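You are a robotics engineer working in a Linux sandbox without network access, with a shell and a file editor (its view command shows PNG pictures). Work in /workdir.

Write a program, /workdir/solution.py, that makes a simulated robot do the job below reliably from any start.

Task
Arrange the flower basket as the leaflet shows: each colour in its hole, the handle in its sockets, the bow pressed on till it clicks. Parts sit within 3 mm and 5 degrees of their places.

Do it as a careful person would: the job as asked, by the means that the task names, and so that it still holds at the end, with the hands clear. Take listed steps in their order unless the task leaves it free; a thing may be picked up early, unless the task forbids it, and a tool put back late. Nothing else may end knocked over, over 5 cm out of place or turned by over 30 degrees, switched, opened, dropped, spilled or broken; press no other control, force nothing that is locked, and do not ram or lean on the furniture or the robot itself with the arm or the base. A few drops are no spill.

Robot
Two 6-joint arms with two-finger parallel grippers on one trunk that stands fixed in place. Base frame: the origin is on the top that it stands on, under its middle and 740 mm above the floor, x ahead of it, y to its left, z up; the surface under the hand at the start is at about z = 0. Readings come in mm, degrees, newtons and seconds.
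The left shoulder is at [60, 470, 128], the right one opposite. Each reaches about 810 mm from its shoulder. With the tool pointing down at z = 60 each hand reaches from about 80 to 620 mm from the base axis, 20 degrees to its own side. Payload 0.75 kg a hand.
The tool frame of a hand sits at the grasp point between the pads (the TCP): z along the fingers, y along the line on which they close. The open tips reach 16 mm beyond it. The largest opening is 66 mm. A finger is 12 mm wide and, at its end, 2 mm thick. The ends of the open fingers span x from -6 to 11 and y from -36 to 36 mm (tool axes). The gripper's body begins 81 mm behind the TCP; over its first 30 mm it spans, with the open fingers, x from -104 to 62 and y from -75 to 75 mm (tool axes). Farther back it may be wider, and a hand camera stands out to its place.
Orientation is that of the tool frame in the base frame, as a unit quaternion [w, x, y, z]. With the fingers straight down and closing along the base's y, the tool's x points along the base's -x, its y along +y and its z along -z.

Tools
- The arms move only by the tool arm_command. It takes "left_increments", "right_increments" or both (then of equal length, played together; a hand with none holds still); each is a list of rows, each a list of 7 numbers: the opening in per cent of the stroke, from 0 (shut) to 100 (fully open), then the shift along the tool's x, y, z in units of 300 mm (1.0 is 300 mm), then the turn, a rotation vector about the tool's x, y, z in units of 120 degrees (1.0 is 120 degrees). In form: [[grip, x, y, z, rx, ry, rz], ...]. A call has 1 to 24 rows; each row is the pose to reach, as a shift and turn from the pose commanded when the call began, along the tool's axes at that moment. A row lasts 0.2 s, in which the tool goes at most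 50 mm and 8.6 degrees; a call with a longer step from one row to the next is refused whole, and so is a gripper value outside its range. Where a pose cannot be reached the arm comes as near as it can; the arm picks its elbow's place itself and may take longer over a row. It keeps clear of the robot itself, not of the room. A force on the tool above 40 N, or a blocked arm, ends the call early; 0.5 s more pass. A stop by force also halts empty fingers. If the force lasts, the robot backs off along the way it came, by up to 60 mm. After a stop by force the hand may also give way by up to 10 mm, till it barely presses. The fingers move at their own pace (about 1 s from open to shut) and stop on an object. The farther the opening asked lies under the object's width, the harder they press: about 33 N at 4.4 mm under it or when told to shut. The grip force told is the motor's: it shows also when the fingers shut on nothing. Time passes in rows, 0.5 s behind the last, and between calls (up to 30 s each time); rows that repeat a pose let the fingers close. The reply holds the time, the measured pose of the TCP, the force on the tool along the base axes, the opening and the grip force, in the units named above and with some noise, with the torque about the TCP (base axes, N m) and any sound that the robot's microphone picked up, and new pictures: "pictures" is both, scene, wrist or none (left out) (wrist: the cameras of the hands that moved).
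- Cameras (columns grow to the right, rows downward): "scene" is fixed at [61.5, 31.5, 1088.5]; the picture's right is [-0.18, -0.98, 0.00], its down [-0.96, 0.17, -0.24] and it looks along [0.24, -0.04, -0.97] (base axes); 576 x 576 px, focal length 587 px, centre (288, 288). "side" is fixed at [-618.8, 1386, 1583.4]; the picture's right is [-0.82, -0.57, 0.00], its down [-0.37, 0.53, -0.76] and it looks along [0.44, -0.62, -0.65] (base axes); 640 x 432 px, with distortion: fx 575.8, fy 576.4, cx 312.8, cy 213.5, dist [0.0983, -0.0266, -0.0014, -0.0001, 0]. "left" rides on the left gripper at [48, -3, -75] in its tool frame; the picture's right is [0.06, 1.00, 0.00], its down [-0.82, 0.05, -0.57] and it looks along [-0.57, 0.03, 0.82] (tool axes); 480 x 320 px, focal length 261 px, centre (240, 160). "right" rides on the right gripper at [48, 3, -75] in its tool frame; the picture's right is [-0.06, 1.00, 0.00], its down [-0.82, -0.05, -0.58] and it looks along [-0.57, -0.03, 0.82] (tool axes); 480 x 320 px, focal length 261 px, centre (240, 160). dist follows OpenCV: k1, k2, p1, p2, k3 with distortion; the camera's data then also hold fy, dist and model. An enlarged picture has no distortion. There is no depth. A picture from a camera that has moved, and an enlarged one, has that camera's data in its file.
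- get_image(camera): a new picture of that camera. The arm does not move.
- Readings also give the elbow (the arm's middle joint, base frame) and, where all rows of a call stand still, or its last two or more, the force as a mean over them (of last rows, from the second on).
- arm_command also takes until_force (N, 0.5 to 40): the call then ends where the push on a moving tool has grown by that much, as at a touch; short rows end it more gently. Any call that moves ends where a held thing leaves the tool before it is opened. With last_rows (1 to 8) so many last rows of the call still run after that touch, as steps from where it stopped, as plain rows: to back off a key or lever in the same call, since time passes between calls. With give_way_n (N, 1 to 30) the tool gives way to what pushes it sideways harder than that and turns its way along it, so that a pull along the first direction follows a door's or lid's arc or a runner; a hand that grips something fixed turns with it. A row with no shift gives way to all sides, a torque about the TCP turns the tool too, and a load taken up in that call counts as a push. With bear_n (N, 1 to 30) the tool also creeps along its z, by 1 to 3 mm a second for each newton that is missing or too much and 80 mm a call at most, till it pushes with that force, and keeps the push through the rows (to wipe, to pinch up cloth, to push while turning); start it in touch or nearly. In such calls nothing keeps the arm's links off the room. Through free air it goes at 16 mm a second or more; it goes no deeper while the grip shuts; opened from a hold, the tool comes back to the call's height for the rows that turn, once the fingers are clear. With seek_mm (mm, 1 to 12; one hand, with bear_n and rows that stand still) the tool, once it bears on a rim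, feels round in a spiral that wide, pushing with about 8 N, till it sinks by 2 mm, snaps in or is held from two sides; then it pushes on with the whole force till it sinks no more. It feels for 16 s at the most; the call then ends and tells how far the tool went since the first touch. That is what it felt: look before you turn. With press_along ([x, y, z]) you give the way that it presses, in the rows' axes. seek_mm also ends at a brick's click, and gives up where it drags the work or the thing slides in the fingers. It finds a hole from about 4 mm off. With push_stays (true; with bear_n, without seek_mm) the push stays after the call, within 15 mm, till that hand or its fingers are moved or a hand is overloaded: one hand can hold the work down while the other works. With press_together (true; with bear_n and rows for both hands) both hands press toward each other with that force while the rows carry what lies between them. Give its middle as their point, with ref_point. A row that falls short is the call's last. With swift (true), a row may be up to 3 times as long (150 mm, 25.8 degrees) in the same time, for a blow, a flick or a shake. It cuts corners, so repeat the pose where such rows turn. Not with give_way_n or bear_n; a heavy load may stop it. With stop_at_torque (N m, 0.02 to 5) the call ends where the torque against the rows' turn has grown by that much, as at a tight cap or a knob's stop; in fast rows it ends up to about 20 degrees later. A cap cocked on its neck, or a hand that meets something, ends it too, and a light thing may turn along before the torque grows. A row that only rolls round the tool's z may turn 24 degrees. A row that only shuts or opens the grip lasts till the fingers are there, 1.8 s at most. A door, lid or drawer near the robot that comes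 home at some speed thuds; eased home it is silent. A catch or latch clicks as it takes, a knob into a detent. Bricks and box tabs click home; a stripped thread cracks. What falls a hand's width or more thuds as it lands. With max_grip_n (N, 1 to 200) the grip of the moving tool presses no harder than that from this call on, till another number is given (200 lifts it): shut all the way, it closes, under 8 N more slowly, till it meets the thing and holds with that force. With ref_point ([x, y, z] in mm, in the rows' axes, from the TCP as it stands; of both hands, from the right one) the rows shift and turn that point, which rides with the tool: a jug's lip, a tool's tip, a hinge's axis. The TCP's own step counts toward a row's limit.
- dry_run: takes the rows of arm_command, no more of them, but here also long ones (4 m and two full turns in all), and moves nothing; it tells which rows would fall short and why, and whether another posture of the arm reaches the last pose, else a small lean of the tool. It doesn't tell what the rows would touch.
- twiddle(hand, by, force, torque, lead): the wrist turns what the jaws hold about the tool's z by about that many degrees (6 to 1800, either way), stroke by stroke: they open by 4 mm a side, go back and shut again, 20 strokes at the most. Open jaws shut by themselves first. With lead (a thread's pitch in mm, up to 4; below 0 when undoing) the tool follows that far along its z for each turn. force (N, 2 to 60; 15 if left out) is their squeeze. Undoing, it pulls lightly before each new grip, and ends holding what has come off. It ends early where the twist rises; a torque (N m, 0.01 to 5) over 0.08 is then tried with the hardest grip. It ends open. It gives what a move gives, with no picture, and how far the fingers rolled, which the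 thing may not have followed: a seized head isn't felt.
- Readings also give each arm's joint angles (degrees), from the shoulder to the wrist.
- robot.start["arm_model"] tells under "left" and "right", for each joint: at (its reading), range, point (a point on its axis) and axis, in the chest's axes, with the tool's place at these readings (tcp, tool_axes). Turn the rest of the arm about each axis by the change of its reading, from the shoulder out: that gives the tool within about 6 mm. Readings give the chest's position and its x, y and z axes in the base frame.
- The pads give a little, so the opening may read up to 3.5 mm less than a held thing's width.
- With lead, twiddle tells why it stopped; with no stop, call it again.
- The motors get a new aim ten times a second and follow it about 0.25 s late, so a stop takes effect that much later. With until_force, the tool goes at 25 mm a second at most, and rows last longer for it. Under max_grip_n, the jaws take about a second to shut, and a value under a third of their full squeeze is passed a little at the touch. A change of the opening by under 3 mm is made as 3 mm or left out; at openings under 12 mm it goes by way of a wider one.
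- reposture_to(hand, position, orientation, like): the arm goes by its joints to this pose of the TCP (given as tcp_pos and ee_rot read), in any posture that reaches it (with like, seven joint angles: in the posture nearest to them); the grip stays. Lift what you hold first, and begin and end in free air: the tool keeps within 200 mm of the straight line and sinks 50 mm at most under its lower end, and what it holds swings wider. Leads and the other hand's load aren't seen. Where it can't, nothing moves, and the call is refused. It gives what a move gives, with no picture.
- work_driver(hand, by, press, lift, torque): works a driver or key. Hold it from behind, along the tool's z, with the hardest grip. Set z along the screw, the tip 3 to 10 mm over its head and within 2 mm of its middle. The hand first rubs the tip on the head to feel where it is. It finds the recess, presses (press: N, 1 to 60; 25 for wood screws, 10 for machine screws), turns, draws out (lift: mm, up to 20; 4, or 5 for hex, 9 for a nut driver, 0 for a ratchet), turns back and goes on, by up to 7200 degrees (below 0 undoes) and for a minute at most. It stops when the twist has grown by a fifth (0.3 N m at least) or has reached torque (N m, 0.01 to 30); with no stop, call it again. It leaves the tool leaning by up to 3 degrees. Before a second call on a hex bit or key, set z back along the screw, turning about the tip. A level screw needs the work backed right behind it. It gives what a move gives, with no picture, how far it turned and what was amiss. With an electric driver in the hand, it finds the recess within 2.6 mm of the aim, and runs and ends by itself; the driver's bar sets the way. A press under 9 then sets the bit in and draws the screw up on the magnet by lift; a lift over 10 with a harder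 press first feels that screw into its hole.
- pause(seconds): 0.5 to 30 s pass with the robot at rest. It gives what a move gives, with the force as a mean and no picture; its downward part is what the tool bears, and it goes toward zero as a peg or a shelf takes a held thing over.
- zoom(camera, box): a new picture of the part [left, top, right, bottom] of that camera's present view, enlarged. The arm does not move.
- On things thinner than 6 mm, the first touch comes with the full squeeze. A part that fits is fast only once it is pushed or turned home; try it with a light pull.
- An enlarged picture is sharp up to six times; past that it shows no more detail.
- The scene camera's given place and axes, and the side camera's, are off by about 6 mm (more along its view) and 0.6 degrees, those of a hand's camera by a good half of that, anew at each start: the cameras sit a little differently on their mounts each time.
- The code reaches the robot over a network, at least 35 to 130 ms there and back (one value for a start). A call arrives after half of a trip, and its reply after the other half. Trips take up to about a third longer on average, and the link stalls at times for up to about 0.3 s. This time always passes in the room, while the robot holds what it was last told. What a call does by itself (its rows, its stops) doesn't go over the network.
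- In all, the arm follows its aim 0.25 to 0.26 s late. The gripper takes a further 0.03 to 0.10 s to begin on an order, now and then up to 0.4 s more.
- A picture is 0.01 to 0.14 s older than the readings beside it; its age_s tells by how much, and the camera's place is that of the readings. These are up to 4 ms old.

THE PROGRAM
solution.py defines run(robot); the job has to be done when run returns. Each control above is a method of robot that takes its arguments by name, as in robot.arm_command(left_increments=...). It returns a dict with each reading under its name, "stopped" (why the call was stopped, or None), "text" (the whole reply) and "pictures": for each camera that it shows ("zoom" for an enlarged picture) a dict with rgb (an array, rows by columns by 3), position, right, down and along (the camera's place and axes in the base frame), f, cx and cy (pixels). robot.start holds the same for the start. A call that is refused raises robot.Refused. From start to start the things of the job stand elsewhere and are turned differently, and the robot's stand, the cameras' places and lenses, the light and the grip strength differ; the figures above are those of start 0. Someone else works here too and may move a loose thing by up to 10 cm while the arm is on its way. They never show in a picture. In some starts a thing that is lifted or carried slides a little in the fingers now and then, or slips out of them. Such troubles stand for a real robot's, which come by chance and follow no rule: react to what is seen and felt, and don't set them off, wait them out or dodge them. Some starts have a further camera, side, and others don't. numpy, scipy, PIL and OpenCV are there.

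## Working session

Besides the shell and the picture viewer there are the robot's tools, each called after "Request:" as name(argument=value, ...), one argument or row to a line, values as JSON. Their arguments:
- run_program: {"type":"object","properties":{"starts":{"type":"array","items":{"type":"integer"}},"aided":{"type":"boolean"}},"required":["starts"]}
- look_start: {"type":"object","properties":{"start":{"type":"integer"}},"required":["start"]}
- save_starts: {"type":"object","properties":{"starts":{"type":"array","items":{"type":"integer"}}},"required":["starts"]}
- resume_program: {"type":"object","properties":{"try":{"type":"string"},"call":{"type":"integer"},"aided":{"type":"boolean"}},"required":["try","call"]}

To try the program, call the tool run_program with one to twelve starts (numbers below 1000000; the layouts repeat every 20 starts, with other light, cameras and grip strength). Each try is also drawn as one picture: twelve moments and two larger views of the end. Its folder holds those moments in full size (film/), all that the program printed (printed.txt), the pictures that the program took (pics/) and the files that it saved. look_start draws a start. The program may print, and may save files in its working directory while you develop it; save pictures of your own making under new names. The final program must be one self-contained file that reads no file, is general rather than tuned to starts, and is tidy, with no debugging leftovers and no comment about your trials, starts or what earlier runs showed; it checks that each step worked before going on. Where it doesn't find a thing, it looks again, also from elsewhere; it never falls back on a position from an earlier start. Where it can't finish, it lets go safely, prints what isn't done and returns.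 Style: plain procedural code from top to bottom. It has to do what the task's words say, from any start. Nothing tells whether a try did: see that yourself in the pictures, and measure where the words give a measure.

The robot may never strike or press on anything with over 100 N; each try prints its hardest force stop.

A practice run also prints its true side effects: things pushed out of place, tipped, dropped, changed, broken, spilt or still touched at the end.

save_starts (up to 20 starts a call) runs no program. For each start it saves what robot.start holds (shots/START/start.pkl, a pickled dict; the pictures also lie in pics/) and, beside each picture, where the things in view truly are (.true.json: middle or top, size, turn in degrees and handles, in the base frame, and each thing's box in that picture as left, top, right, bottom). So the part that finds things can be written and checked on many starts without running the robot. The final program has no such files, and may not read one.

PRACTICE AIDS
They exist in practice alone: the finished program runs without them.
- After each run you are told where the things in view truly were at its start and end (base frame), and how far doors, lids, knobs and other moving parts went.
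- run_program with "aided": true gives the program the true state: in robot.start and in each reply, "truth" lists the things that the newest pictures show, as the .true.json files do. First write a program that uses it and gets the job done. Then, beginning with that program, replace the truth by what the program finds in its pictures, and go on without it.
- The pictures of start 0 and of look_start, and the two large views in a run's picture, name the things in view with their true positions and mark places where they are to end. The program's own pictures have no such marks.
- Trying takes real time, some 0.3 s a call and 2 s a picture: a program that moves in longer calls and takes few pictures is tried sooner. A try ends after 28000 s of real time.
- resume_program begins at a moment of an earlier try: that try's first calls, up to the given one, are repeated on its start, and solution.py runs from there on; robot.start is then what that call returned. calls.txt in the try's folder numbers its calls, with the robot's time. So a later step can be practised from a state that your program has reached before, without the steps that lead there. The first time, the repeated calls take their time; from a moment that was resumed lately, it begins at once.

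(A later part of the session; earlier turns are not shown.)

```bash
cd /workdir && cat src/p2_shapes.py src/p3_camera.py
```

```text
# ---------------------------------------------------------------- the parts

# The holes of the stem block as the leaflet fills them: the near row from the left, then the far row.
HOLES = {'red': (-16, 48), 'yellow': (-16, 16), 'blue': (-16, -16), 'pink': (-16, -48),
         'white': (16, 48), 'purple': (16, 16), 'green': (16, -16), 'orange': (16, -48)}
STEM = {name: 61.5 if x < 0 else 89.5 for name, (x, _) in HOLES.items()}
RACK_HOLES = [np.array([75.0, s * y, 38]) for s in (1, -1) for y in (165, 220, 275, 330)]
HOLE_DEPTH = 28.0
LINER_Z = 44.5
BLOCK_RISE = 18.5
SPAN, LEG, PIN, STUD_FOOT, STUD_TOP = 75.5, 139.0, 18.5, 5.0, 14.5
STAND = np.array([-35.0, -250, 29.5])
ARCH = [(0, 0), (20, -1), (35, -4.5), (45, -9.5), (55, -18.5), (62, -28.5), (69, -48.5), (73, -68.5), (SPAN, -95), (SPAN, -131)]
SLOPE = about(1, -54.4)


def box(middle, half, R=np.eye(3), radius=0.0):
    """A solid: a box, padded by radius."""
    return np.array(middle, float), R, np.array(half, float), radius


def rod(a, b, radius):
    a, b = np.array(a, float), np.array(b, float)
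    return box((a + b) / 2, [0, 0, norm(b - a) / 2], tool_axes(b - a, [0.6, 0.64, 0.48]), radius)


def edge(a, b, step=6.0, radius=0.0):
    """Outline points (place, tangent, radius, facing). Seen from above, the thing lies to their right."""
    a, b = np.array(a, float), np.array(b, float)
    count = max(1, round(norm(b - a) / step))
    return [[*(a + (b - a) * (i + 0.5) / count), *unit(b - a), radius, 0, 0, 0] for i in range(count)]


def tube(a, b, radius, step=6.0):
    return edge(a, b, step, radius) + edge(b, a, step, radius)


def rim(middle, radius, count, hole=False):
    spokes = about(2, np.arange(count) * 360 / count)
    return [[*(middle + radius * R[:, 0]), *(R[:, 1] if hole else -R[:, 1]), 0, 0, 0, 0] for R in spokes]


def ball(middle, radius, count, facing=(0, 0, 0)):
    i = np.arange(count) + 0.5
    height = 1 - 2 * i / count
    ways = np.column_stack([np.sqrt(1 - height ** 2) * np.cos(2.4 * i), np.sqrt(1 - height ** 2) * np.sin(2.4 * i), height])
    return [[*middle, *way, radius, *facing] for way in ways]


def loop(corners, step):
    return [point for a, b in zip(corners, corners[1:] + corners[:1]) for point in edge(a, b, step)]


def oblong(x, y):
    return [(x, y, 0), (x, -y, 0), (-x, -y, 0), (-x, y, 0)]


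def flower_shape(name):
    """From the middle of the head, with the stem along -z."""
    tip = -STEM[name]
    stem = tube([0, 0, -14], [0, 0, -24], 4.75, 3) + tube([0, 0, -28], [0, 0, tip + 3], 2.5, 3)
    return {'solids': [box([0, 0, 0], [0, 0, 0], radius=11.5), rod([0, 0, -12], [0, 0, -22], 4.8), rod([0, 0, -24], [0, 0, tip + 2.5], 2.5)],
            'outline': [(name, 0.8, ball([0, 0, 0], 11.2, 30)), ('stem', 0.15, stem + ball([0, 0, tip + 1.6], 1.6, 20, -Z))]}


def block_shape():
    """From the middle of its top, long along y."""
    holes = [point for x, y in HOLES.values() for point in rim(np.array([x, y, 0]), 2.8, 8, hole=True)]
    return {'solids': [box([0, 0, -18], [28, 65, 18])], 'outline': [('block', 0.15, holes), ('block', 0.3, loop(oblong(28, 65), 9))]}


def basket_shape():
    """From the middle of its liner's top, long along y."""
    t = np.radians(np.arange(0, 361, 22.5))
    wall = np.column_stack([51 * np.cbrt(np.cos(t)) * abs(np.cos(t)) ** 0.2, 92 * np.cbrt(np.sin(t)) * abs(np.sin(t)) ** 0.2, 0 * t - 13])
    walls = [box((a + b) / 2, [0, 21, norm(b - a) / 2], tool_axes(b - a, Z), 4.5) for a, b in zip(wall, wall[1:])]
    sockets = [point for s in (1, -1) for point in rim(s * SPAN * Y, 3.1, 14, hole=True)]
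    return {'solids': walls + [box([0, 0, -20], [42, 80, 20])],
            'outline': [('liner', 0.3, sockets), ('liner', 0.4, loop(oblong(29, 66)[::-1], 9))]}


def handle_shape():
    """From the middle of the cane at its top, spanning along y."""
    spans = [([0, s * a[0], a[1]], [0, s * b[0], b[1]]) for s in (1, -1) for a, b in zip(ARCH, ARCH[1:])]
    solids = [rod(a, b, 5) for a, b in spans] + [rod([0, 0, 0], [0, 0, STUD_TOP - 2.5], 2.5)]
    ends = tube([0, 0, STUD_FOOT + 1], [0, 0, STUD_TOP - 1], 2.5, 2) + ball([0, 0, STUD_TOP - 2], 2.2, 12, Z)
    for y in (SPAN, -SPAN):
        solids += [rod([0, y, -128], [0, y, 4 - LEG], 5.5), rod([0, y, -LEG], [0, y, 3 - LEG - PIN], 3)]
        ends += tube([0, y, 7 - LEG], [0, y, -LEG], 5.7, 2.5) + tube([0, y, -LEG - 2], [0, y, 2 - LEG - PIN], 2.8, 2)
        ends += ball([0, y, 2 - LEG - PIN], 2.1, 16, -Z)
    cane = [point for a, b in spans for point in tube(a, b, 4.7, 8)]
    return {'solids': solids, 'outline': [('handle', 0.5, cane), ('handle', 0.15, ends)]}


def bow_shape():
    """From the middle of the knot's underside, with the loops along y."""
    solids = [box([0, 0, 8], [2, 2, 3], radius=5)]
    loops = []
    for s in (1, -1):
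        solids += [box([0, s * 13, 8], [1, 3, 1], radius=5), box([0, s * 23, 8], [7, 3, 3], radius=3.5)]
        corners = [(-s * 4.3, s * 8, 9), (-s * 10.8, s * 28.5, 9), (s * 10.8, s * 28.5, 9), (s * 4.3, s * 8, 9)]
        loops += [point for a, b in zip(corners, corners[1:]) for point in edge(a, b, 3.5)]
    return {'solids': solids, 'outline': [('bow', 0.6, loops), ('bow', 0.3, rim(15 * Z, 6.8, 16))]}


def leaflet_shape():
    """From the middle of its foot."""
    left, right, up = np.array([0, 210, 2]), np.array([0, -210, 2]), 110 * SLOPE[:, 0]
    return {'solids': [box(SLOPE @ [160, 0, -30], [160, 212, 30], SLOPE, 4)],
            'outline': [('white', 1.0, edge(right, left, 14)), ('white', 1.0, edge(left, left + up, 8) + edge(right + up, right, 8))]}


SHAPE = {name: flower_shape(name) for name in HOLES}
SHAPE.update(block=block_shape(), basket=basket_shape(), handle=handle_shape(), bow=bow_shape(), leaflet=leaflet_shape())
FLOOR = [box([0, 0, -50], [2000, 2000, 50]), box([0, 0, 0], [*BOARD_HALF, BOARD_Z])]
FIXTURES = [box([75, s * 247.5, 19], [15, 100, 19]) for s in (1, -1)] + [box(STAND * [1, 1, 0.5], [15, 92, STAND[2] / 2])]

# A finger's section at each depth: z, least and most x, inner and outer face from the opening.
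FINGER = np.array([[16.5, -1.5, 8, 0, 1.5], [0, -8, 11.5, 1.5, 9], [-20, -16, 15.5, 3.5, 19], [-38, -23, 21, 5.5, 27],
                   [-55, -29, 29, 7.5, 29], [-74, -21, 21, 8, 29]])
GRIPPER_BODY = ([[x, y, -91, 22] for x in (-18, 8) for y in range(-63, 64, 18)]
                + [[x, y, z, 28] for x, z in ((-78, -118), (-92, -110)) for y in (-6, 6)]
                + [[50, 0, -84, 17], [33, 0, -86, 12], [-52, 0, -122, 22], [-3, 0, -120, 42], [0, 0, -160, 46], [0, 0, -200, 44]])


def finger_points(opening):
    """Points on the two fingers, in the tool frame."""
    points = []
    for z in (16.5, 12, 7, 1, -6, -14, -23, -33, -44, -55, -68):
        x0, x1, inner, outer = [np.interp(-z, -FINGER[:, 0], column) for column in FINGER.T[1:]]
        points += [[x, opening / 2 + y, z] for x in np.linspace(x0, x1, 3 if z > -10 else 4) for y in (inner, outer)]
    return np.array([points, np.array(points) * [1, -1, 1]])


def placed(solids, p, R):
    return [(p + R @ middle, R @ axes, half, radius) for middle, axes, half, radius in solids]


def as_spheres(solids):
    spheres = []
    for middle, R, half, radius in solids:
        steps = [np.linspace(-h, h, int(np.ceil(2 * h / (16 if half.min() > 10 else 9))) + 1) for h in half]
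        spheres += [[*(middle + R @ point), radius] for point in itertools.product(*steps)]
    return np.array(spheres)


def where(name):
    """The pose of a thing, held or not."""
    for arm in ARMS:
        if ARM[arm]['load'] and ARM[arm]['load'][0] == name:
            p, R = pose(arm)
            return p + R @ ARM[arm]['load'][1], R @ ARM[arm]['load'][2]
    return THING[name]['p'], THING[name]['R']


# ---------------------------------------------------------------- keeping clear

def arm_spheres(arm, q, opening, load=None):
    """Middles and radii of spheres that cover the arm, and what it holds, at each of the joint readings."""
    fingers = finger_points(opening).reshape(-1, 3)
    spheres = [np.column_stack([fingers, 0 * fingers[:, 0]]), GRIPPER_BODY]
    if load:
        spheres.append(as_spheres(placed(SHAPE[load[0]]['solids'], load[1], load[2])))
    spheres = np.vstack(spheres)
    p, R, P, _ = true_chain(arm, np.atleast_2d(q))
    links = [P[:, 2] + t * (P[:, k] - P[:, 2]) for k, parts in ((0, (0.15, 0.3, 0.45)), (3, np.arange(0, 0.9, 0.14))) for t in parts]
    middles = np.concatenate([p[:, None] + spheres[:, :3] @ np.swapaxes(R, 1, 2), np.stack(links, 1)], 1)
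    return middles, np.r_[spheres[:, 3], np.full(len(links), 42.0)]


def arm_solids(arm, q=None, extra=0.0):
    p, R, P, _ = true_chain(arm, ARM[arm]['q'] if q is None else q)
    hand = [box([-5, 0, -90], [28, 72, 13], radius=5), rod([-80, 0, -116], [-90, 0, -112], 30), rod([-80, 0, -120], [48, 0, -86], 15),
            rod([0, 0, -120], [0, 0, -200], 42)]
    for y in (ARM[arm]['width'] / 2, -ARM[arm]['width'] / 2):
        out = np.sign(y)
        hand += [rod([3, y + out, 13], [2, y + 5 * out, -2], 4.5), rod([2, y + 6 * out, -6], [0, y + 12 * out, -25], 10),
                 box([0, y + 18 * out, -52], [16, 1, 16], radius=11)]
    solids = placed(hand, p, R) + [rod(P[0], P[2], 40), rod(P[2], P[3], 38)]
    return [(middle, axes, half, radius + extra) for middle, axes, half, radius in solids]


def obstacles(but=()):
    """The solids of the fixtures and of all things, without the floor and the arms."""
    solids = FIXTURES + [rod(STATE['pole'], STATE['pole'] + 1000 * Z, 28), rod(STATE['pole'], STATE['pole'] + 30 * Z, 58)]
    for arm in ARMS:
        foot = ARM[arm]['base'][0] * [1, 1, 0]
        solids += [rod(foot, foot + 100 * Z, 68), box(foot, [70, 70, 0], radius=36)]
    for name in THING:
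        if name not in but:
            solids += placed(SHAPE[name]['solids'], *where(name))
    return solids


def clearance(middles, radii, solids, enough=30.0):
    """The least gap between each set of spheres and the solids, if it is under enough."""
    gaps = np.full(len(middles), enough)
    if not len(middles):
        return gaps
    radii = np.broadcast_to(radii, middles.shape[1:2])
    low, high = middles.min(0) - radii[:, None], middles.max(0) + radii[:, None]
    for middle, R, half, radius in solids:
        size = abs(R) @ half + radius + enough
        near = np.all((high > middle - size) & (low < middle + size), 1)
        if near.any():
            beyond = abs((middles[:, near] - middle) @ R) - half
            gap = np.sqrt((np.maximum(beyond, 0) ** 2).sum(-1)) + np.minimum(beyond.max(-1), 0) - radii[near]
            gaps = np.minimum(gaps, gap.min(1) - radius)
    return gaps


def in_sight(eyes, points, solids):
    """The gap that each line from an eye to a point leaves to the solids; its last few millimetres do not count."""
    eyes, points = np.broadcast_arrays(np.atleast_2d(eyes), np.atleast_2d(points))
    steps = 3 + np.arange(1, 44) ** 1.55
    way = unit(eyes - points)[:, None] * np.minimum(steps, norm(eyes - points)[:, None] - 25)[..., None]
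    return clearance(points[:, None] + way, 0.0, solids, 10.0)

# ---------------------------------------------------------------- cameras

def camera(picture):
    u, _, v = np.linalg.svd(np.column_stack([picture['right'], picture['down'], picture['along']]))
    return {'p': np.array(picture['position'], float), 'R': u @ v, 'f': float(picture['f']),
            'c': np.array([picture['cx'], picture['cy']], float) - 0.5, 'rgb': np.asarray(picture['rgb'])}


def project(cam, points):
    local = (np.asarray(points, float) - cam['p']) @ cam['R']
    return cam['c'] + cam['f'] * local[..., :2] / np.maximum(local[..., 2:], 1e-3)


def rays(cam, uv):
    d = (np.asarray(uv, float) - cam['c']) / cam['f']
    return np.concatenate([d, np.ones_like(d[..., :1])], -1) @ cam['R'].T


def on_level(cam, uv, z):
    d = rays(cam, uv)
    return cam['p'] + d * ((z - cam['p'][2]) / np.minimum(d[..., 2:], -1e-3))


def pixel_grid(cam):
    rows, columns = cam['rgb'].shape[:2]
    return np.stack(np.meshgrid(np.arange(columns), np.arange(rows)), -1).astype(float)


def in_picture(cam, uv, margin=1):
    return np.all((uv >= margin) & (uv <= np.array(cam['rgb'].shape[1::-1]) - 1 - margin), -1)


def sample(image, uv):
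    flat = np.asarray(uv, np.float32).reshape(-1, 2)
    count = len(flat)
    flat = np.vstack([flat, np.zeros((-count % 512, 2), np.float32)]).reshape(-1, 512, 2)
    values = cv2.remap(image, flat, None, cv2.INTER_LINEAR, borderMode=cv2.BORDER_REPLICATE)
    return values.reshape((-1,) + image.shape[2:])[:count].reshape(np.shape(uv)[:-1] + image.shape[2:])


def disk(size):
    return cv2.getStructuringElement(cv2.MORPH_ELLIPSE, (int(size) | 1, int(size) | 1))


def hand_camera(arm, q=None):
    """The true pose of a hand's camera, with its lens and no picture."""
    state = ARM[arm]
    q = state['q'] if q is None else q
    p, R = true_chain(arm, q)[:2]
    e = state['error']
    return {'p': p + R @ (state['mount'][0] + e[6:9]), 'R': R @ turn(e[9:12]) @ state['mount'][1],
            'f': state['lens'][0], 'c': state['lens'][1], 'name': arm, 'tool': (p, R), 'width': state['width'], 'q': q}


def placed_camera(name):
    return STATE['scene'] if name == 'scene' else hand_camera(name)


def with_picture(name, picture):
    seen = camera(picture)
    return dict(placed_camera(name), f=seen['f'], c=seen['c'], rgb=seen['rgb'], images={},
                arms={arm: ARM[arm]['q'] for arm in ARMS})


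def finger_mask(cam, margin=1.2):
    """The pixels that a hand's own fingers may hide."""
    images = cam.setdefault('images', {})
    if margin not in images:
        images[margin] = mask = np.zeros(cam['rgb'].shape[:2], np.uint8)
        for points in finger_points(cam['width']) if cam['name'] != 'scene' else []:
            uv = project(cam, cam['tool'][0] + points[points[:, 2] > -50] @ cam['tool'][1].T)
            hull = cv2.convexHull(np.clip(uv, -9000, 9000).astype(np.int32))
            cv2.fillConvexPoly(mask, hull, 1)
            cv2.polylines(mask, [hull], True, 1, int(2 * margin * cam['f'] / 100) + 1)
    return images[margin]


def look(name):
    return with_picture(name, call('get_image', camera=name)['pictures'][name])


def zoom(name, frame):
    return with_picture(name, call('zoom', camera=name, box=np.round(frame).astype(int).tolist())['pictures']['zoom'])


def look_closely(name, points, margin=10.0):
    """An enlarged picture that holds the points, with a margin in millimetres."""
    cam = placed_camera(name)
    size = 2 * cam['c'] + 1
    points = np.reshape(points, (-1, 3))
    uv = project(cam, points) + 0.5
    pad = (margin * cam['f'] / np.maximum((points - cam['p']) @ cam['R'][:, 2], 20))[:, None]
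    low, high = np.clip((uv - pad).min(0), 0, size), np.clip((uv + pad).max(0), 0, size)
    half = size / 2 * np.clip(((high - low) / size).max(), 1 / 6, 1)
    middle = np.clip((low + high) / 2, half, size - half)
    return zoom(name, np.r_[middle - half, middle + half])


# ---------------------------------------------------------------- calibration by the board's grid
< truncated lines 318-326 >
... bright lines of the board, and their weights."""
    ground = on_level(cam, pixel_grid(cam), BOARD_Z)
    distance = norm(ground - cam['p'])
    inside = (abs(ground[..., 0]) < 135 + margin) & (abs(ground[..., 1]) < 385 + margin)
    inside &= 20 * cam['f'] * (cam['p'][2] - BOARD_Z) / distance ** 2 > 7
    if inside.sum() < 2000:
        return np.zeros((0, 2)), np.zeros(0)
    width = cam['f'] / np.median(distance[inside]) * 0.5
    size = int(2 * np.ceil(1.5 + width) + 1)
    smooth = cv2.medianBlur(cam['rgb'], size + 2)
    light = np.log(smooth.astype(np.float32).mean(-1) + 4)
    tint = tints(smooth)
    grey = (tint[..., 0] < 0.3) & (tint[..., 0] > -0.65) & (abs(tint[..., 1]) < 0.14) & (light > 3.6) & (light < 5.4)
    usable = inside & (cv2.erode(grey.astype(np.uint8), disk(5)) > 0) & (finger_mask(cam, 6) == 0)
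    usable &= cv2.morphologyEx(light, cv2.MORPH_GRADIENT, disk(size + 2)) < 0.16
    if usable.sum() < 1000:
        return np.zeros((0, 2)), np.zeros(0)
    ridge = cv2.GaussianBlur(np.log(cam['rgb'].astype(np.float32).mean(-1) + 4) - light, (0, 0), max(0.6, width / 2))
    ridge -= 0.5 * cv2.blur(ridge, (2 * size + 1, 2 * size + 1))
    noise = 1.48 * np.median(abs(ridge[usable] - np.median(ridge[usable])))
    v, u = np.nonzero(usable & (ridge > max(0.02, 2.8 * noise)))
    keep = slice(None, None, len(u) // 6000 + 1)
    return np.column_stack([u, v])[keep].astype(float), np.minimum(ridge[v, u], 0.12)[keep]


def grid_fit(cam, uv, weight, widths=(3, 2, 1.5, 1, 0.7, 0.7, 0.7)):
    """Moves a camera till the points lie on grid lines. Returns it, its information and a score."""
    p, R = cam['p'], cam['R']
    local = rays(dict(cam, R=np.eye(3)), uv)
    damping = np.diag([1 / 25] * 3 + [1 / np.radians(2) ** 2] * 3)
    each = np.arange(len(uv))
    for width in widths:
        d = local @ R.T
        depth = (BOARD_Z - p[2]) / np.minimum(d[:, 2], -1e-3)
        reach = d * depth[:, None]
        ground = p + reach
        slope = np.concatenate([np.tile(np.eye(2), (len(d), 1, 1)), -(d[:, :2] / d[:, 2:])[..., None]], -1)
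        size = np.hypot(norm((slope @ R)[..., :2]) * depth[:, None] / cam['f'], 0.3)
        off = ((ground[:, :2] + [0, 10]) % 20 - 10) / size
        nearer = abs(off).argmin(1)
        off, slope = off[each, nearer], slope[each, nearer] / size[each, nearer, None]
        J = np.hstack([slope, np.cross(reach, slope)])
        on_grid = (abs(ground[:, 0]) < 131.5) & (abs(ground[:, 1]) < 381.5)
        weighted = J.T * (1.25 * on_grid * weight / (1 + (off / width) ** 2) ** 2)
        information = weighted @ J
        step = np.linalg.solve(information + damping, -weighted @ off)
        p, R = p + step[:3], turn(np.degrees(step[3:])) @ R
    score = np.average(np.exp(-off ** 2 / 2) - np.minimum(0.9, size.sum(1) / 8), weights=weight * on_grid + 1e-9)
    return dict(cam, p=p, R=R), information, score


def grid_search(cam, uv, weight, degrees, millimetres):
    """As grid_fit, for a camera that may be off by this much. It may end whole squares off."""
    ground = on_level(cam, uv, BOARD_Z)
    distance = norm(ground - cam['p'])
    spread = norm(ground - np.median(ground[distance <= np.percentile(distance, 70)], 0))
    order = np.argsort(spread)
    core = order[:max(300, (spread < 80).sum())]
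    core = core[::len(core) // 600 + 1]
    d = rays(cam, uv[core])
    steps = np.arange(-(degrees // 1.5), degrees // 1.5 + 1) * 1.5
    height = cam['p'][2] - BOARD_Z
    count = millimetres // (0.025 * height)
    heights = height * (1 + 0.025 * np.arange(-count, count + 1))
    found = []
    for a, b in itertools.product(steps, steps):
        turns = about(2, steps) @ turn([a, b, 0])
        e = d @ np.swapaxes(turns, 1, 2)
        waves = np.exp(-0.1j * np.pi * heights[:, None, None, None] * e[..., :2] / e[..., 2:])
        sums = np.einsum('hknj,n->hkj', waves, weight[core])
        strength = np.sqrt(abs(sums)).sum(-1)
        i, k = np.unravel_index(strength.argmax(), strength.shape)
        xy = [10, 0] - np.angle(sums[i, k]) * 10 / np.pi
        xy += 20 * np.round((cam['p'][:2] - xy) / 20)
        found.append((strength[i, k], dict(cam, p=np.r_[xy, heights[i] + BOARD_Z], R=turns[k] @ cam['R'])))
    fits = []
    for _, fit in sorted(found, key=lambda f: -f[0])[:4]:
        for radius in (90, 140):
            near = order[:max(300, (spread < radius).sum())]
            fit = grid_fit(fit, uv[near], weight[near], (3, 2, 1.5))[0]
        fits.append(grid_fit(fit, uv, weight))
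    return max(fits, key=lambda f: f[2])


def outline_contrast(cam, tint, gap=4.0):
    """How sharply the tint changes across each of the board's two pairs of edges, as this camera would see them."""
    scores = []
    for axis in (0, 1):
        along = np.arange(-BOARD_HALF[1 - axis], BOARD_HALF[1 - axis], 4.0)
        total = 0.0
        for sign in (-1, 1):
            points = np.zeros((2, len(along), 3))
            points[..., 1 - axis] = along
            points[0, :, axis], points[0, :, 2] = sign * (BOARD_HALF[axis] - gap), BOARD_Z
            points[1, :, axis] = sign * (BOARD_HALF[axis] + gap)
            uv = project(cam, points)
            inner, outer = sample(tint, uv)
            seen = in_picture(cam, uv).all(0) & (inner[:, 0] < 0.3)
            total += np.clip(outer[:, 0] - inner[:, 0], -0.4, 0.4)[seen].sum()
        scores.append(total)
    return np.array(scores)


def count_squares(views):
    """The shift by whole grid squares that fits the cameras to the board's outline, and the weaker contrast."""
    shifts = [np.array([i, j, 0]) for i in range(-60, 61, 20) for j in range(-60, 61, 20)]
    scores = 0
    for cam in views:
        tint = tints(cv2.GaussianBlur(cam['rgb'], (0, 0), 0.7))
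        scores = scores + np.array([outline_contrast(dict(cam, p=cam['p'] + shift), tint) for shift in shifts])
    best = scores.sum(1).argmax()
    return shifts[best], scores[best].min()


def joined_points(cam, parts, margin):
    """The grid points of enlarged pictures, as pixels of cam."""
    points = [grid_points(part, margin) for part in parts]
    uv = [(found[0] - part['c']) * cam['f'] / part['f'] + cam['c'] for found, part in zip(points, parts)]
    return np.vstack(uv), np.concatenate([found[1] for found in points])


def neutral_tint(colours):
    """The tint of a white thing, from colours of the bluish grey board."""
    return np.median(tints(colours), 0) + np.float32([0.08, 0.02])


def find_board(cam):
    """The board's middle and turn in the base frame, from a whole picture of the scene camera."""
    tint = tints(cv2.GaussianBlur(cam['rgb'], (0, 0), 0.7))[..., 0]
    xs, ys = np.arange(-50, 750, 2.0), np.arange(-720, 720, 2.0)
    plane = np.stack([*np.meshgrid(xs, ys, indexing='ij'), np.full((len(xs), len(ys)), 3.0)], -1)
    best = (-np.inf, None, None)
    for yaw in np.arange(-10, 10.1, 1.0):
        uv = project(cam, plane @ about(2, yaw).T)
        flat = sample(tint, uv)
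        seen = in_picture(cam, uv)
        score = 0
        for axis, length in ((0, (401, 1)), (1, (1, 151))):
            rise = np.clip(np.roll(flat, -3, axis) - np.roll(flat, 3, axis), -0.4, 0.4) * seen
            rise = cv2.boxFilter(rise.astype(np.float32), -1, length, normalize=False, borderType=cv2.BORDER_CONSTANT)
            half = int(BOARD_HALF[axis] / 2)
            score = score + (np.roll(rise, -half, axis) - np.roll(rise, half, axis)) * (1 + axis)
        score = cv2.blur(score, (3, 3))[100:300, 220:500]
        i, j = np.unravel_index(score.argmax(), score.shape)
        if score[i, j] > best[0]:
            best = (score[i, j], about(2, yaw) @ [xs[100 + i], ys[220 + j], 0], yaw)
    if best[0] < 100:
        raise Trouble('the parts board was not found')
    return best[1], best[2]


def calibrate_scene():
    """Places the scene camera and, roughly, the arms in the board frame."""
    cam = camera(call('get_image', camera='scene')['pictures']['scene'])
    middle, yaw = find_board(cam)
    B = about(2, -yaw)
    for arm in ARMS:
        ARM[arm]['base'] = (B @ (ARM[arm]['shoulder'] - middle), B)
    STATE['pole'] = B @ -middle
    STATE['scene'] = cam = dict(cam, p=B @ (cam['p'] - middle), R=B @ cam['R'], name='scene')
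    views = [look_closely('scene', corners_of([0, y, BOARD_Z], [140, 140, 0]), 0) for y in (-270, 0, 270)]
    uv, weight = joined_points(views[0], views, 10)
    if len(uv) > 500:
        fit, _, score = grid_search(views[0], uv, weight, 1.5, 30)
        if score > 0.3:
            cam.update(p=fit['p'], R=fit['R'])
            cam['p'] = cam['p'] + count_squares([cam])[0]
    board = [[x, y, BOARD_Z] for x in range(-140, 141, 10) for y in range(-390, 391, 10)]
    STATE['neutral'] = {'scene': neutral_tint(sample(cam['rgb'], project(cam, board)))}


def corners_of(middle, half):
    return np.asarray(middle, float) + np.array(list(itertools.product((-1, 1), repeat=3))) * half


def view_terms(arm, view):
    """By how much a measured camera pose differs from the arm's model, and how the errors would move it."""
    q, p, R, _ = view
    cam = hand_camera(arm, q)
    _, tool, P, A = true_chain(arm, q)

    def spins(axes, points):
        return np.radians(np.hstack([np.cross(axes, cam['p'] - points), axes]))

    def shifts(axes):
        return np.hstack([axes, 0 * axes])

    joints = spins(A, P)
    sag = joints * weight_torque(q)[:, None]
    J = np.vstack([joints, shifts(tool.T), spins(tool.T, cam['p']), shifts(np.eye(3)), spins(np.eye(3), P[0]),
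                   sag[1], sag[2], sag[3] + sag[4]]).T
    return np.r_[p - cam['p'], np.radians(turn_of(R @ cam['R'].T))], J


def fit_arm(arm, rounds=1):
    """Fits the arm's errors to all its views; later views count for more."""
    state = ARM[arm]
    for _ in range(rounds):
        H = np.diag(1 / ERROR_SIZE ** 2)
        g = -H @ state['error']
        for age, view in enumerate(reversed(state['views'])):
            miss, J = view_terms(arm, view)
            weight = view[3] / (1 + miss @ view[3] @ miss / (30 if rounds == 1 else 1e4)) * (0.25 + 0.75 * 0.8 ** age)
            H += J.T @ weight @ J
            g += J.T @ weight @ miss
        state['error'] = state['error'] + np.linalg.solve(H, g)
    state['spread'] = np.linalg.inv(H)


def with_grid(cam, margin):
    """A hand's whole picture with its grid points, from enlarged parts of it where it is too blurred."""
    cam['grid'] = grid_points(cam, margin)
    if len(cam['grid'][0]) < 2500:
        frames = [0, 0, 240, 160], [240, 0, 480, 160], [120, 110, 360, 270]
        cam['grid'] = joined_points(cam, [zoom(cam['name'], frame) for frame in frames], margin)
    return cam


def replaced(cam):
    """A hand's earlier picture, placed by the present calibration."""
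    now = hand_camera(cam['name'], cam['q'])
    return dict(cam, p=now['p'], R=now['R'], tool=now['tool'], images={})


def grid_view(cam, fit, information, score):
    """What a grid fit tells about the arm, or None if it is poor or at odds with a good calibration."""
    state = ARM[cam['name']]
    doubt = np.linalg.inv(16 * information + 1e-6 * np.eye(6)) + np.diag([0.2 ** 2] * 3 + [np.radians(0.05) ** 2] * 3)
    view = (cam['q'], fit['p'], fit['R'], np.linalg.inv(doubt))
    if len(state['views']) >= 5:
        miss, J = view_terms(cam['name'], view)
        if miss @ np.linalg.solve(doubt + J @ state['spread'] @ J.T, miss) > 250:
            return None
    return view if score > 0.3 else None


def learn_from(cam):
    """Adds a hand's picture of the grid to its arm's calibration. True if the picture was of use."""
    state = ARM[cam['name']]
    uv, weight = cam['grid']
    if len(uv) < 400:
        return False
    fit = cam
    if not state['views']:
        fit = grid_search(cam, uv, weight, 10.5, 20)[0]
        shift, contrast = count_squares([fit])
        if contrast < 3:
            return False
        fit = dict(fit, p=fit['p'] + shift)
    elif len(state['views']) < 5:
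        fit = grid_search(cam, uv, weight, 3, 8)[0]
        fit = dict(fit, p=fit['p'] + 20 * np.round((cam['p'] - fit['p']) / 20) * [1, 1, 0])
    view = grid_view(cam, *grid_fit(fit, uv, weight))
    if view:
        state['views'] = state['views'][:12] + state['views'][12:][-25:] + [view]
        fit_arm(cam['name'], 3 if len(state['views']) <= 5 else 1)
    return bool(view)


def look_by_hand(arm):
    """A whole picture of a hand's camera, which also keeps the calibration fresh."""
    cam = look(arm)
    cam['grid'] = grid_points(cam, 10)
    if len(cam['grid'][0]) > 1200:
        learn_from(cam)
    return replaced(cam)


def calibrate_arm(arm):
    """Shows the hand's camera the board from many postures, high above all things. Returns the pictures."""
    s, state = SIDE[arm], ARM[arm]
    corner_views = [(-20, 300, 235, -10, -10), (-40, 330, 245, 10, -15), (20, 300, 240, 50, -10), (40, 290, 235, 110, -10)]
    further_views = [(-30, 250, 235, -45, -20), (-70, 130, 225, -80, -5), (-50, 60, 225, -60, 15), (-80, 150, 225, -10, -10),
                     (0, 200, 235, -140, -15), (30, 300, 240, -160, 0), (0, 320, 240, -90, -25), (-20, 260, 235, 0, -20),
                     (-20, 230, 235, 60, -10), (-50, 330, 240, 10, 0)]
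    for attempt in range(3):
        state.update(views=[], error=0 * ERROR_SIZE)
        pictures = []
        for x, y, z, heading, lean in corner_views[attempt:] + further_views:
            q = joints_for(arm, np.array([x, s * y, z]), pointing(s * heading, lean))
            if within_limits(q) and bool(state['views']) != ((x, y, z, heading, lean) in corner_views):
                sweep(arm, [q])
                pictures.append(with_grid(look(arm), 10 if state['views'] else 60))
                learn_from(pictures[-1])
        if len(state['views']) < 5:
            continue
        for _ in range(2):
            fit_arm(arm)
            state['error'][12:15] += count_squares(map(replaced, pictures))[0]
            views = [grid_view(cam, *grid_fit(replaced(cam), *cam['grid'])) for cam in pictures if len(cam['grid'][0]) > 400]
            state['views'] = [view for view in views if view]
        if len(state['views']) >= 7:
            fit_arm(arm)
            STATE['neutral'][arm] = neutral_tint(np.vstack([sample(cv2.medianBlur(cam['rgb'], 9), cam['grid'][0]) for cam in pictures
                                                            if len(cam['grid'][0])]))
            return [replaced(cam) for cam in pictures]
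    raise Trouble('the ' + arm + ' arm could not be calibrated on the board')


PARK = np.array([12.0, -24, 104, 0, 85, 0])


def park_joints(arm):
    return PARK * [SIDE[arm], 1, 1, 1, 1, 1]


def clear_the_view():
    """Lifts both hands and swings them out beside the board."""
    for arm in ARMS:
        p, R = chain(ARM[arm]['q'])[:2]
        high = solve_chain(p * [0.93, 0.93, 0] + Z * max(p[2], 140), R)
        reset_aim(arm, high)
        sweep(arm, [park_joints(arm)])
```

```bash
cd /workdir && cat src/p4_seeing.py
```

```text
# ---------------------------------------------------------------- seeing the parts

# Each colour as a direction in the plane of tints, its spread in degrees and its least strength.
COLOURS = {'red': (-21, 6, 0.6), 'yellow': (21, 4, 0.6), 'blue': (163, 11, 0.25), 'pink': (-50, 12, 0.09),
           'purple': (-114, 11, 0.2), 'green': (73, 10, 0.25), 'orange': (8, 4, 0.9), 'stem': (73, 10, 0.22),
           'block': (108, 11, 0.17), 'liner': (39, 9, 0.25), 'handle': (12, 7, 0.22), 'bow': (-32, 7, 0.4)}


def colour_image(cam, colour):
    """The picture, with a fourth channel that tells how much each pixel is of this colour."""
    images = cam.setdefault('images', {})
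    if colour not in images:
        smooth = cv2.GaussianBlur(cam['rgb'].astype(np.float32), (0, 0), 0.8)
        tint = tints(smooth) - STATE['neutral'][cam['name']]
        light = smooth.max(-1)
        if colour == 'white':
            share = np.exp(-(tint[..., 0] / 0.17) ** 2 - (tint[..., 1] / 0.07) ** 2) * np.clip(light / 60 - 1, 0, 1)
        else:
            hue, spread, least = COLOURS[colour]
            along, across = np.moveaxis(tint @ about(2, hue)[:2, :2], -1, 0)
            width = np.hypot(0.045, along * np.radians(spread))
            share = np.exp(-(across / width) ** 4 / 16) * np.clip(2 * along / least - 1, 0, 1) * np.clip(light / 14 - 1, 0, 1)
        images[colour] = np.dstack([smooth + 0.5, 255 * share * (finger_mask(cam) == 0)]).astype(np.uint8)
    return images[colour]


def colours_at(cam, colour, uv):
    return sample(colour_image(cam, colour), uv) * np.float32([1, 1, 1, 1 / 255])


def silhouette(points, eye):
    """Where outline points appear from the eye, their outward normals, and which of them count."""
    points = np.asarray(points)
    sight = unit(points[:, :3] - eye[..., None, :])
    across = np.cross(points[:, 3:6], sight)
    normals = unit(across)
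    facing = (normals * points[:, 7:]).sum(-1) >= 0.6 * norm(points[:, 7:]) * norm(np.cross(sight, points[:, 7:]))
    return points[:, :3] + points[:, 6:7] * normals, normals, facing & (norm(across) > 0.12)


def edge_strength(inside, just_inside, just_outside, outside):
    return inside[..., 3] * (1 - 0.7 * outside[..., 3]) * norm(just_inside[..., :3] - just_outside[..., :3])


def behind_head(points, eye):
    sight = unit(eye[..., None, :] - points)
    return norm(points + sight * np.maximum(-(points * sight).sum(-1, keepdims=True), 0)) < 10.5


def match(name, views, p, R, width=2.0, parts=2):
    """How well the pictures show the thing, or the first parts of its outline, at each of these poses: from 0 to 1."""
    if len(p) > 3000:
        return np.r_[match(name, views, p[:3000], R[:3000], width, parts), match(name, views, p[3000:], R[3000:], width, parts)]
    scores = []
    for colour, _, points in SHAPE[name]['outline'][:parts]:
        found, sought = np.zeros(len(p)), np.zeros(len(p))
        for cam in views:
            some = in_picture(cam, project(cam, p), -60) | (name not in HOLES and len(views) < 4)
            if not some.any():
                continue
            eyes = np.einsum('nij,ni->nj', R[some], cam['p'] - p[some])
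            P, N, counts = silhouette(points, eyes)
            uv = project(cam, p[some, None] + np.stack([P - width * N, P + width * N]) @ np.swapaxes(R[some], 1, 2))
            inside, outside = colours_at(cam, colour, uv)
            counts &= in_picture(cam, uv[0]) & (sample(finger_mask(cam), uv[0]) == 0)
            if colour == 'stem':
                sunk = (R[some, 2, 2:] > 0.95) & (p[some, 2:] + P[..., 2] < 38 + 25 * (abs(p[some, 1:2]) < 100))
                counts &= ~behind_head(P, eyes) & ~sunk
            found[some] += (np.minimum(edge_strength(inside, inside, outside, outside) / 30, 1) * counts).sum(1)
            sought[some] += counts.sum(1)
        scores.append(found / (sought + 0.3 * len(points)) + 0.02)
    return scores[0] ** 0.65 * scores[-1] ** 0.35


def edge_offsets(cam, colour, P, N, reach):
    """How far along its normal each outline point finds an edge of this colour, and how surely."""
    pixel = np.median(norm(P - cam['p'])) / cam['f']
    step = max(pixel / 2, reach / 16)
    near, far = max(1, round(1.2 * pixel / step)), max(2, round(max(2.2 * pixel, 0.7) / step))
    count = int(np.ceil(max(reach, 1.5 * pixel) / step)) + 1
    offsets = np.arange(-count - far, count + far + 1) * step
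    profile = colours_at(cam, colour, project(cam, P[:, None] + offsets[:, None] * N[:, None]))
    parts = [profile[:, far + k:len(offsets) - far + k] for k in (-far, -near, near, far)]
    offsets = offsets[far:-far]
    strength = edge_strength(*parts)
    contrast = norm(parts[1][..., :3] - parts[2][..., :3])
    peaks = (contrast[:, 1:-1] >= contrast[:, :-2]) & (contrast[:, 1:-1] >= contrast[:, 2:])
    best = 1 + (strength[:, 1:-1] * peaks * np.exp(-(offsets[1:-1] / (count * step)) ** 2)).argmax(1)
    each = np.arange(len(P))
    a, b, c = contrast[each, best - 1], contrast[each, best], contrast[each, best + 1]
    shift = np.clip((c - a) / np.maximum(2 * (2 * b - a - c), 1e-3), -0.5, 0.5)
    return offsets[best] + shift * step, np.minimum(strength[each, best] / 10, 1) * peaks[each, best - 1], pixel


def unhidden(name, cam, p, R):
    """The outline's parts, with only the points that this camera can see."""
    solids = obstacles(but=[name]) + [solid for arm in ARMS if arm != cam['name'] for solid in arm_solids(arm, cam['arms'][arm])]
    if name == 'basket':
        solids += placed(SHAPE[name]['solids'][:-1], p, R)
    parts = []
    for colour, rough, points in SHAPE[name]['outline']:
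        P, _, counts = silhouette(points, (cam['p'] - p) @ R)
        if colour == 'stem':
            counts &= ~behind_head(P, (cam['p'] - p) @ R)
        P = p + P @ R.T
        uv = project(cam, P)
        seen = counts & in_picture(cam, uv, 3) & (sample(finger_mask(cam), uv) == 0)
        seen[seen] = in_sight(cam['p'], P[seen], solids) > 0
        parts.append((colour, rough, np.asarray(points)[seen]))
    return parts


def fit_outline(name, views, p, R, doubt, reaches=(3, 2, 1.2, 0.8, 0.8), axes=np.eye(3), start=None):
    """Fits a thing, thought to be at this pose give or take doubt (mm, degrees), to its edges in the views.

    Returns the pose, the share of its outline that each view confirms, and the pose's covariance.
    """
    both = np.kron(np.eye(2), axes)
    prior = both @ np.diag(1 / np.r_[doubt[:3], np.radians(doubt[3:])] ** 2) @ both.T
    p0, R0 = p, R
    p, R = start or (p, R)
    outlines = [unhidden(name, cam, p, R) for cam in views]
    for reach in reaches:
        H, g, shares = prior.copy(), prior @ np.r_[p0 - p, np.radians(turn_of(R0 @ R.T))], []
        for cam, parts in zip(views, outlines):
            rows, found = [np.zeros((0, 7))], []
            for colour, rough, points in parts:
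                if len(points):
                    P, N, _ = silhouette(points, (cam['p'] - p) @ R)
                    P, N = P @ R.T, N @ R.T
                    offset, sure, pixel = edge_offsets(cam, colour, p + P, N, reach + 1.5 * rough)
                    error = np.hypot(0.4 * pixel, rough)
                    weight = sure / (1 + (offset / (1.5 * error + 0.7 * max(reach - 0.8, 0.2))) ** 2) ** 2
                    rows.append(np.column_stack([N, np.cross(P, N), offset]) * (np.sqrt(weight) / (1.5 * error))[:, None])
                    found += list(sure * (abs(offset) < 2 * error + 0.4))
            M = np.vstack(rows).T @ np.vstack(rows)
            M -= M[:, :3] @ np.linalg.solve(M[:3, :3] + np.eye(3) / 0.3 ** 2, M[:3])
            H, g = H + M[:6, :6], g + M[:6, 6]
            shares.append(np.sum(found) / max(len(found), 12))
        step = np.linalg.solve(H, g)
        p, R = p + step[:3], turn(np.degrees(step[3:])) @ R
    return p, R, np.array(shares), np.linalg.inv(H)


def floor_height(p):
    return BOARD_Z * np.all(abs(p[..., :2]) < BOARD_HALF, -1)


def spots_of(cam, colour, height, size):
    """Places, this high above the floor, round which the picture shows a patch of the colour."""
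    xs, ys = np.arange(-380, 300, 3.0), np.arange(-540, 540, 3.0)
    P = np.stack([*np.meshgrid(xs, ys, indexing='ij'), np.zeros((len(xs), len(ys)))], -1)
    P[..., 2] = floor_height(P) + height
    uv = project(cam, P)
    share = colours_at(cam, colour, uv)[..., 3] * in_picture(cam, uv)
    kernel = disk(size / 3).astype(np.float32)
    share = cv2.filter2D(share.astype(np.float32), -1, kernel / kernel.sum())
    P = P[(share > 0.35) & (share > 0.85 * cv2.dilate(share, disk(9)))]
    return P[clearance(P[:, None], 0.0, placed(SHAPE['leaflet']['solids'], *where('leaflet')), 5.0) > 0]


def leading(scores, p, count, apart, each):
    """The best few of each of the best groups of places."""
    scores, chosen = scores.copy(), []
    for _ in range(count):
        if len(scores) and scores.max() > 0.1:
            alike = np.nonzero(norm(p - p[scores.argmax()]) < apart)[0]
            chosen += list(alike[np.argsort(-scores[alike])[:each]])
            scores[alike] = 0
    return np.array(chosen, int)


def crossed(places, turns):
    return np.repeat(places, len(turns), 0), np.tile(turns, (len(places), 1, 1))


def hole_mouths():
    block = [THING['block']['p'] + THING['block']['R'] @ [x, y, 0] for x, y in HOLES.values() if 'block' in THING]
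    return np.array(RACK_HOLES + block)


def likelihood(name, p, R):
    """How likely a loose thing is to rest in each of these poses."""
    if name not in HOLES:
        return np.ones(len(p))
    tips = p - STEM[name] * R[..., 2]
    in_hole = (norm((tips + HOLE_DEPTH * R[..., 2])[:, None] - hole_mouths()).min(1) < 4) & (R[:, 2, 2] > 0.99)
    stems = p[:, None] - np.array([0.4, 0.6, 0.8, 0.97])[:, None] * STEM[name] * R[:, None, :, 2]
    solids = FLOOR + obstacles(but=[name])
    head, stem = clearance(p[:, None], 11.0, solids, 8.0), clearance(stems, 2.5, solids, 8.0)
    lying = np.exp(-((p[:, 2] - floor_height(p) - 11) / 3) ** 2 - ((tips[:, 2] - floor_height(tips) - 2.5) / 3.5) ** 2)
    leaning = np.exp(-(head / np.where(head < 0, 7, 12)) ** 2 - (stem / np.where(stem < 0, 7, 12)) ** 2)
    return np.where(in_hole, 1.0, 0.3 + 0.45 * leaning + 0.25 * lying * (np.minimum(head, stem) > -4))


def flower_guesses(name, views, first):
    """Poses in the holes, and with the head wherever the pictures show a ball of its colour."""
    heads = [np.zeros((0, 3))]
    for cam in views[:first]:
        spots = spots_of(cam, name, 11, 13)
        spots = spots[leading(match(name, [cam], *crossed(spots, np.eye(3)[None]), 2.5, 1), spots, 12 if name == 'white' else 4, 8, 2)]
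        sight = (cam['p'] - spots) / (cam['p'] - spots)[:, 2:]
        heads += [spots + rise * sight for rise in range(0, 130, 6)]
    heads = np.vstack(heads)
    scores = match(name, views, *crossed(heads, np.eye(3)[None]), 2.5, 1) * (1 + 0.15 * (heads[:, 2] < 19))
    ways = np.array(ball([0, 0, 0], 0, 900))[:, 3:6]
    lying = crossed(heads[leading(scores, heads, 8 if name == 'white' else 5, 9, 1)], tool_axes(ways, [0.6, 0.64, 0.48]))
    standing = crossed(hole_mouths() + (STEM[name] - HOLE_DEPTH) * Z, np.eye(3)[None])
    return np.vstack([lying[0], standing[0]]), np.vstack([lying[1], standing[1]])


def guesses(name, views, first):
    """Poses in which a thing may be. The first of the views suggest them."""
    if name in HOLES:
        return flower_guesses(name, views, first)
    if name == 'leaflet':
        places = np.array([[x, y, 0.0] for x in range(140, 240, 3) for y in range(-180, 181, 4)])
        return crossed(places, about(2, np.arange(-6, 6.1, 1.5)))
    if name == 'handle':
        R = about(1, np.arange(-9, 9.1, 0.5))
        return STAND + LEG * R[..., 2], R
    colour, height, size = {'block': ('block', 36, 44), 'basket': ('liner', LINER_Z - BOARD_Z, 56), 'bow': ('bow', 8, 7)}[name]
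    found = []
    for cam in views[:first]:
        spots = spots_of(cam, colour, height, size) - 8 * Z * (name == 'bow')
        p, R = crossed(spots[::len(spots) // 800 + 1], about(2, np.arange(-90, 90, 4.0)))
        best = leading(match(name, [cam], p, R), p, 4, 15, 8)
        found.append((p[best], R[best]))
    return np.vstack([p for p, _ in found]), np.vstack([R for _, R in found])


def looseness(name):
    """How far, in millimetres and degrees, a thing that rests may lie from a guess."""
    kinds = {'leaflet': [3, 3, 0.1, 0.1, 0.1, 1], 'handle': [3, 1, 1, 0.5, 1.5, 0.5], 'basket': [3, 3, 0.1, 0.1, 0.1, 2],
             'block': [3, 3, 0.7, 1, 1, 3], 'bow': [3, 3, 2, 6, 6, 5]}
    return np.array(kinds.get(name, [2.5, 2.5, 2, 6, 6, 6]))


def climb(name, views, p, R, loose, prior, spreads=(0.8, 0.6, 0.4, 0.25)):
    """Betters the best of these poses by random steps. Returns the best score and its pose."""
    random = np.random.default_rng(0)
    scores = match(name, views, p, R, 2.5) * prior(p, R)
    for spread in spreads:
        top = np.repeat(np.r_[np.argsort(-scores)[:5], leading(scores, p, 4, 12, 1)], 50)
        jitter = random.normal(0, spread, (len(top), 6)) * loose * (np.arange(len(top)) % 50 > 0)[:, None]
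        p, R = p[top] + jitter[:, :3], turn(jitter[:, 3:]) @ R[top]
        scores = match(name, views, p, R, 1.4 + min(spread, 1.1)) * prior(p, R)
    k = scores.argmax()
    return scores[k], p[k], R[k]


def best_guess(name, views, first=None):
    """How well the pictures show a loose thing at best, and at which pose."""
    p, R = guesses(name, views, first)
    if name in THING:
        p, R = np.vstack([p, THING[name]['p']]), np.vstack([R, THING[name]['R'][None]])
    if not len(p):
        return 0.0, None, None
    return climb(name, views, p, R, looseness(name), lambda p, R: likelihood(name, p, R))


def on_anchor(cam, name):
    """The camera, shifted across its view till the thing stands where it is known to be."""
    p, R = where(name)
    seen, _, share, _ = fit_outline(name, [cam], p, R, [1.5, 1.5, 0.2, 0.01, 0.01, 0.01], (2.5, 1.5, 0.8, 0.8), cam['R'])
    shift = (p - seen) * (share[0] > 0.3)
    return dict(cam, p=cam['p'] + shift, tool=(cam['tool'][0] + shift, cam['tool'][1]))


def extent(name, p, R):
    """Points that span a thing."""
    spheres = as_spheres(SHAPE[name]['solids'])
    points = p + np.vstack([spheres[:, :3] + spheres[:, 3:] * way for way in (X, Y, Z, -X, -Y, -Z)]) @ R.T
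    return points[ConvexHull(points).vertices]
```

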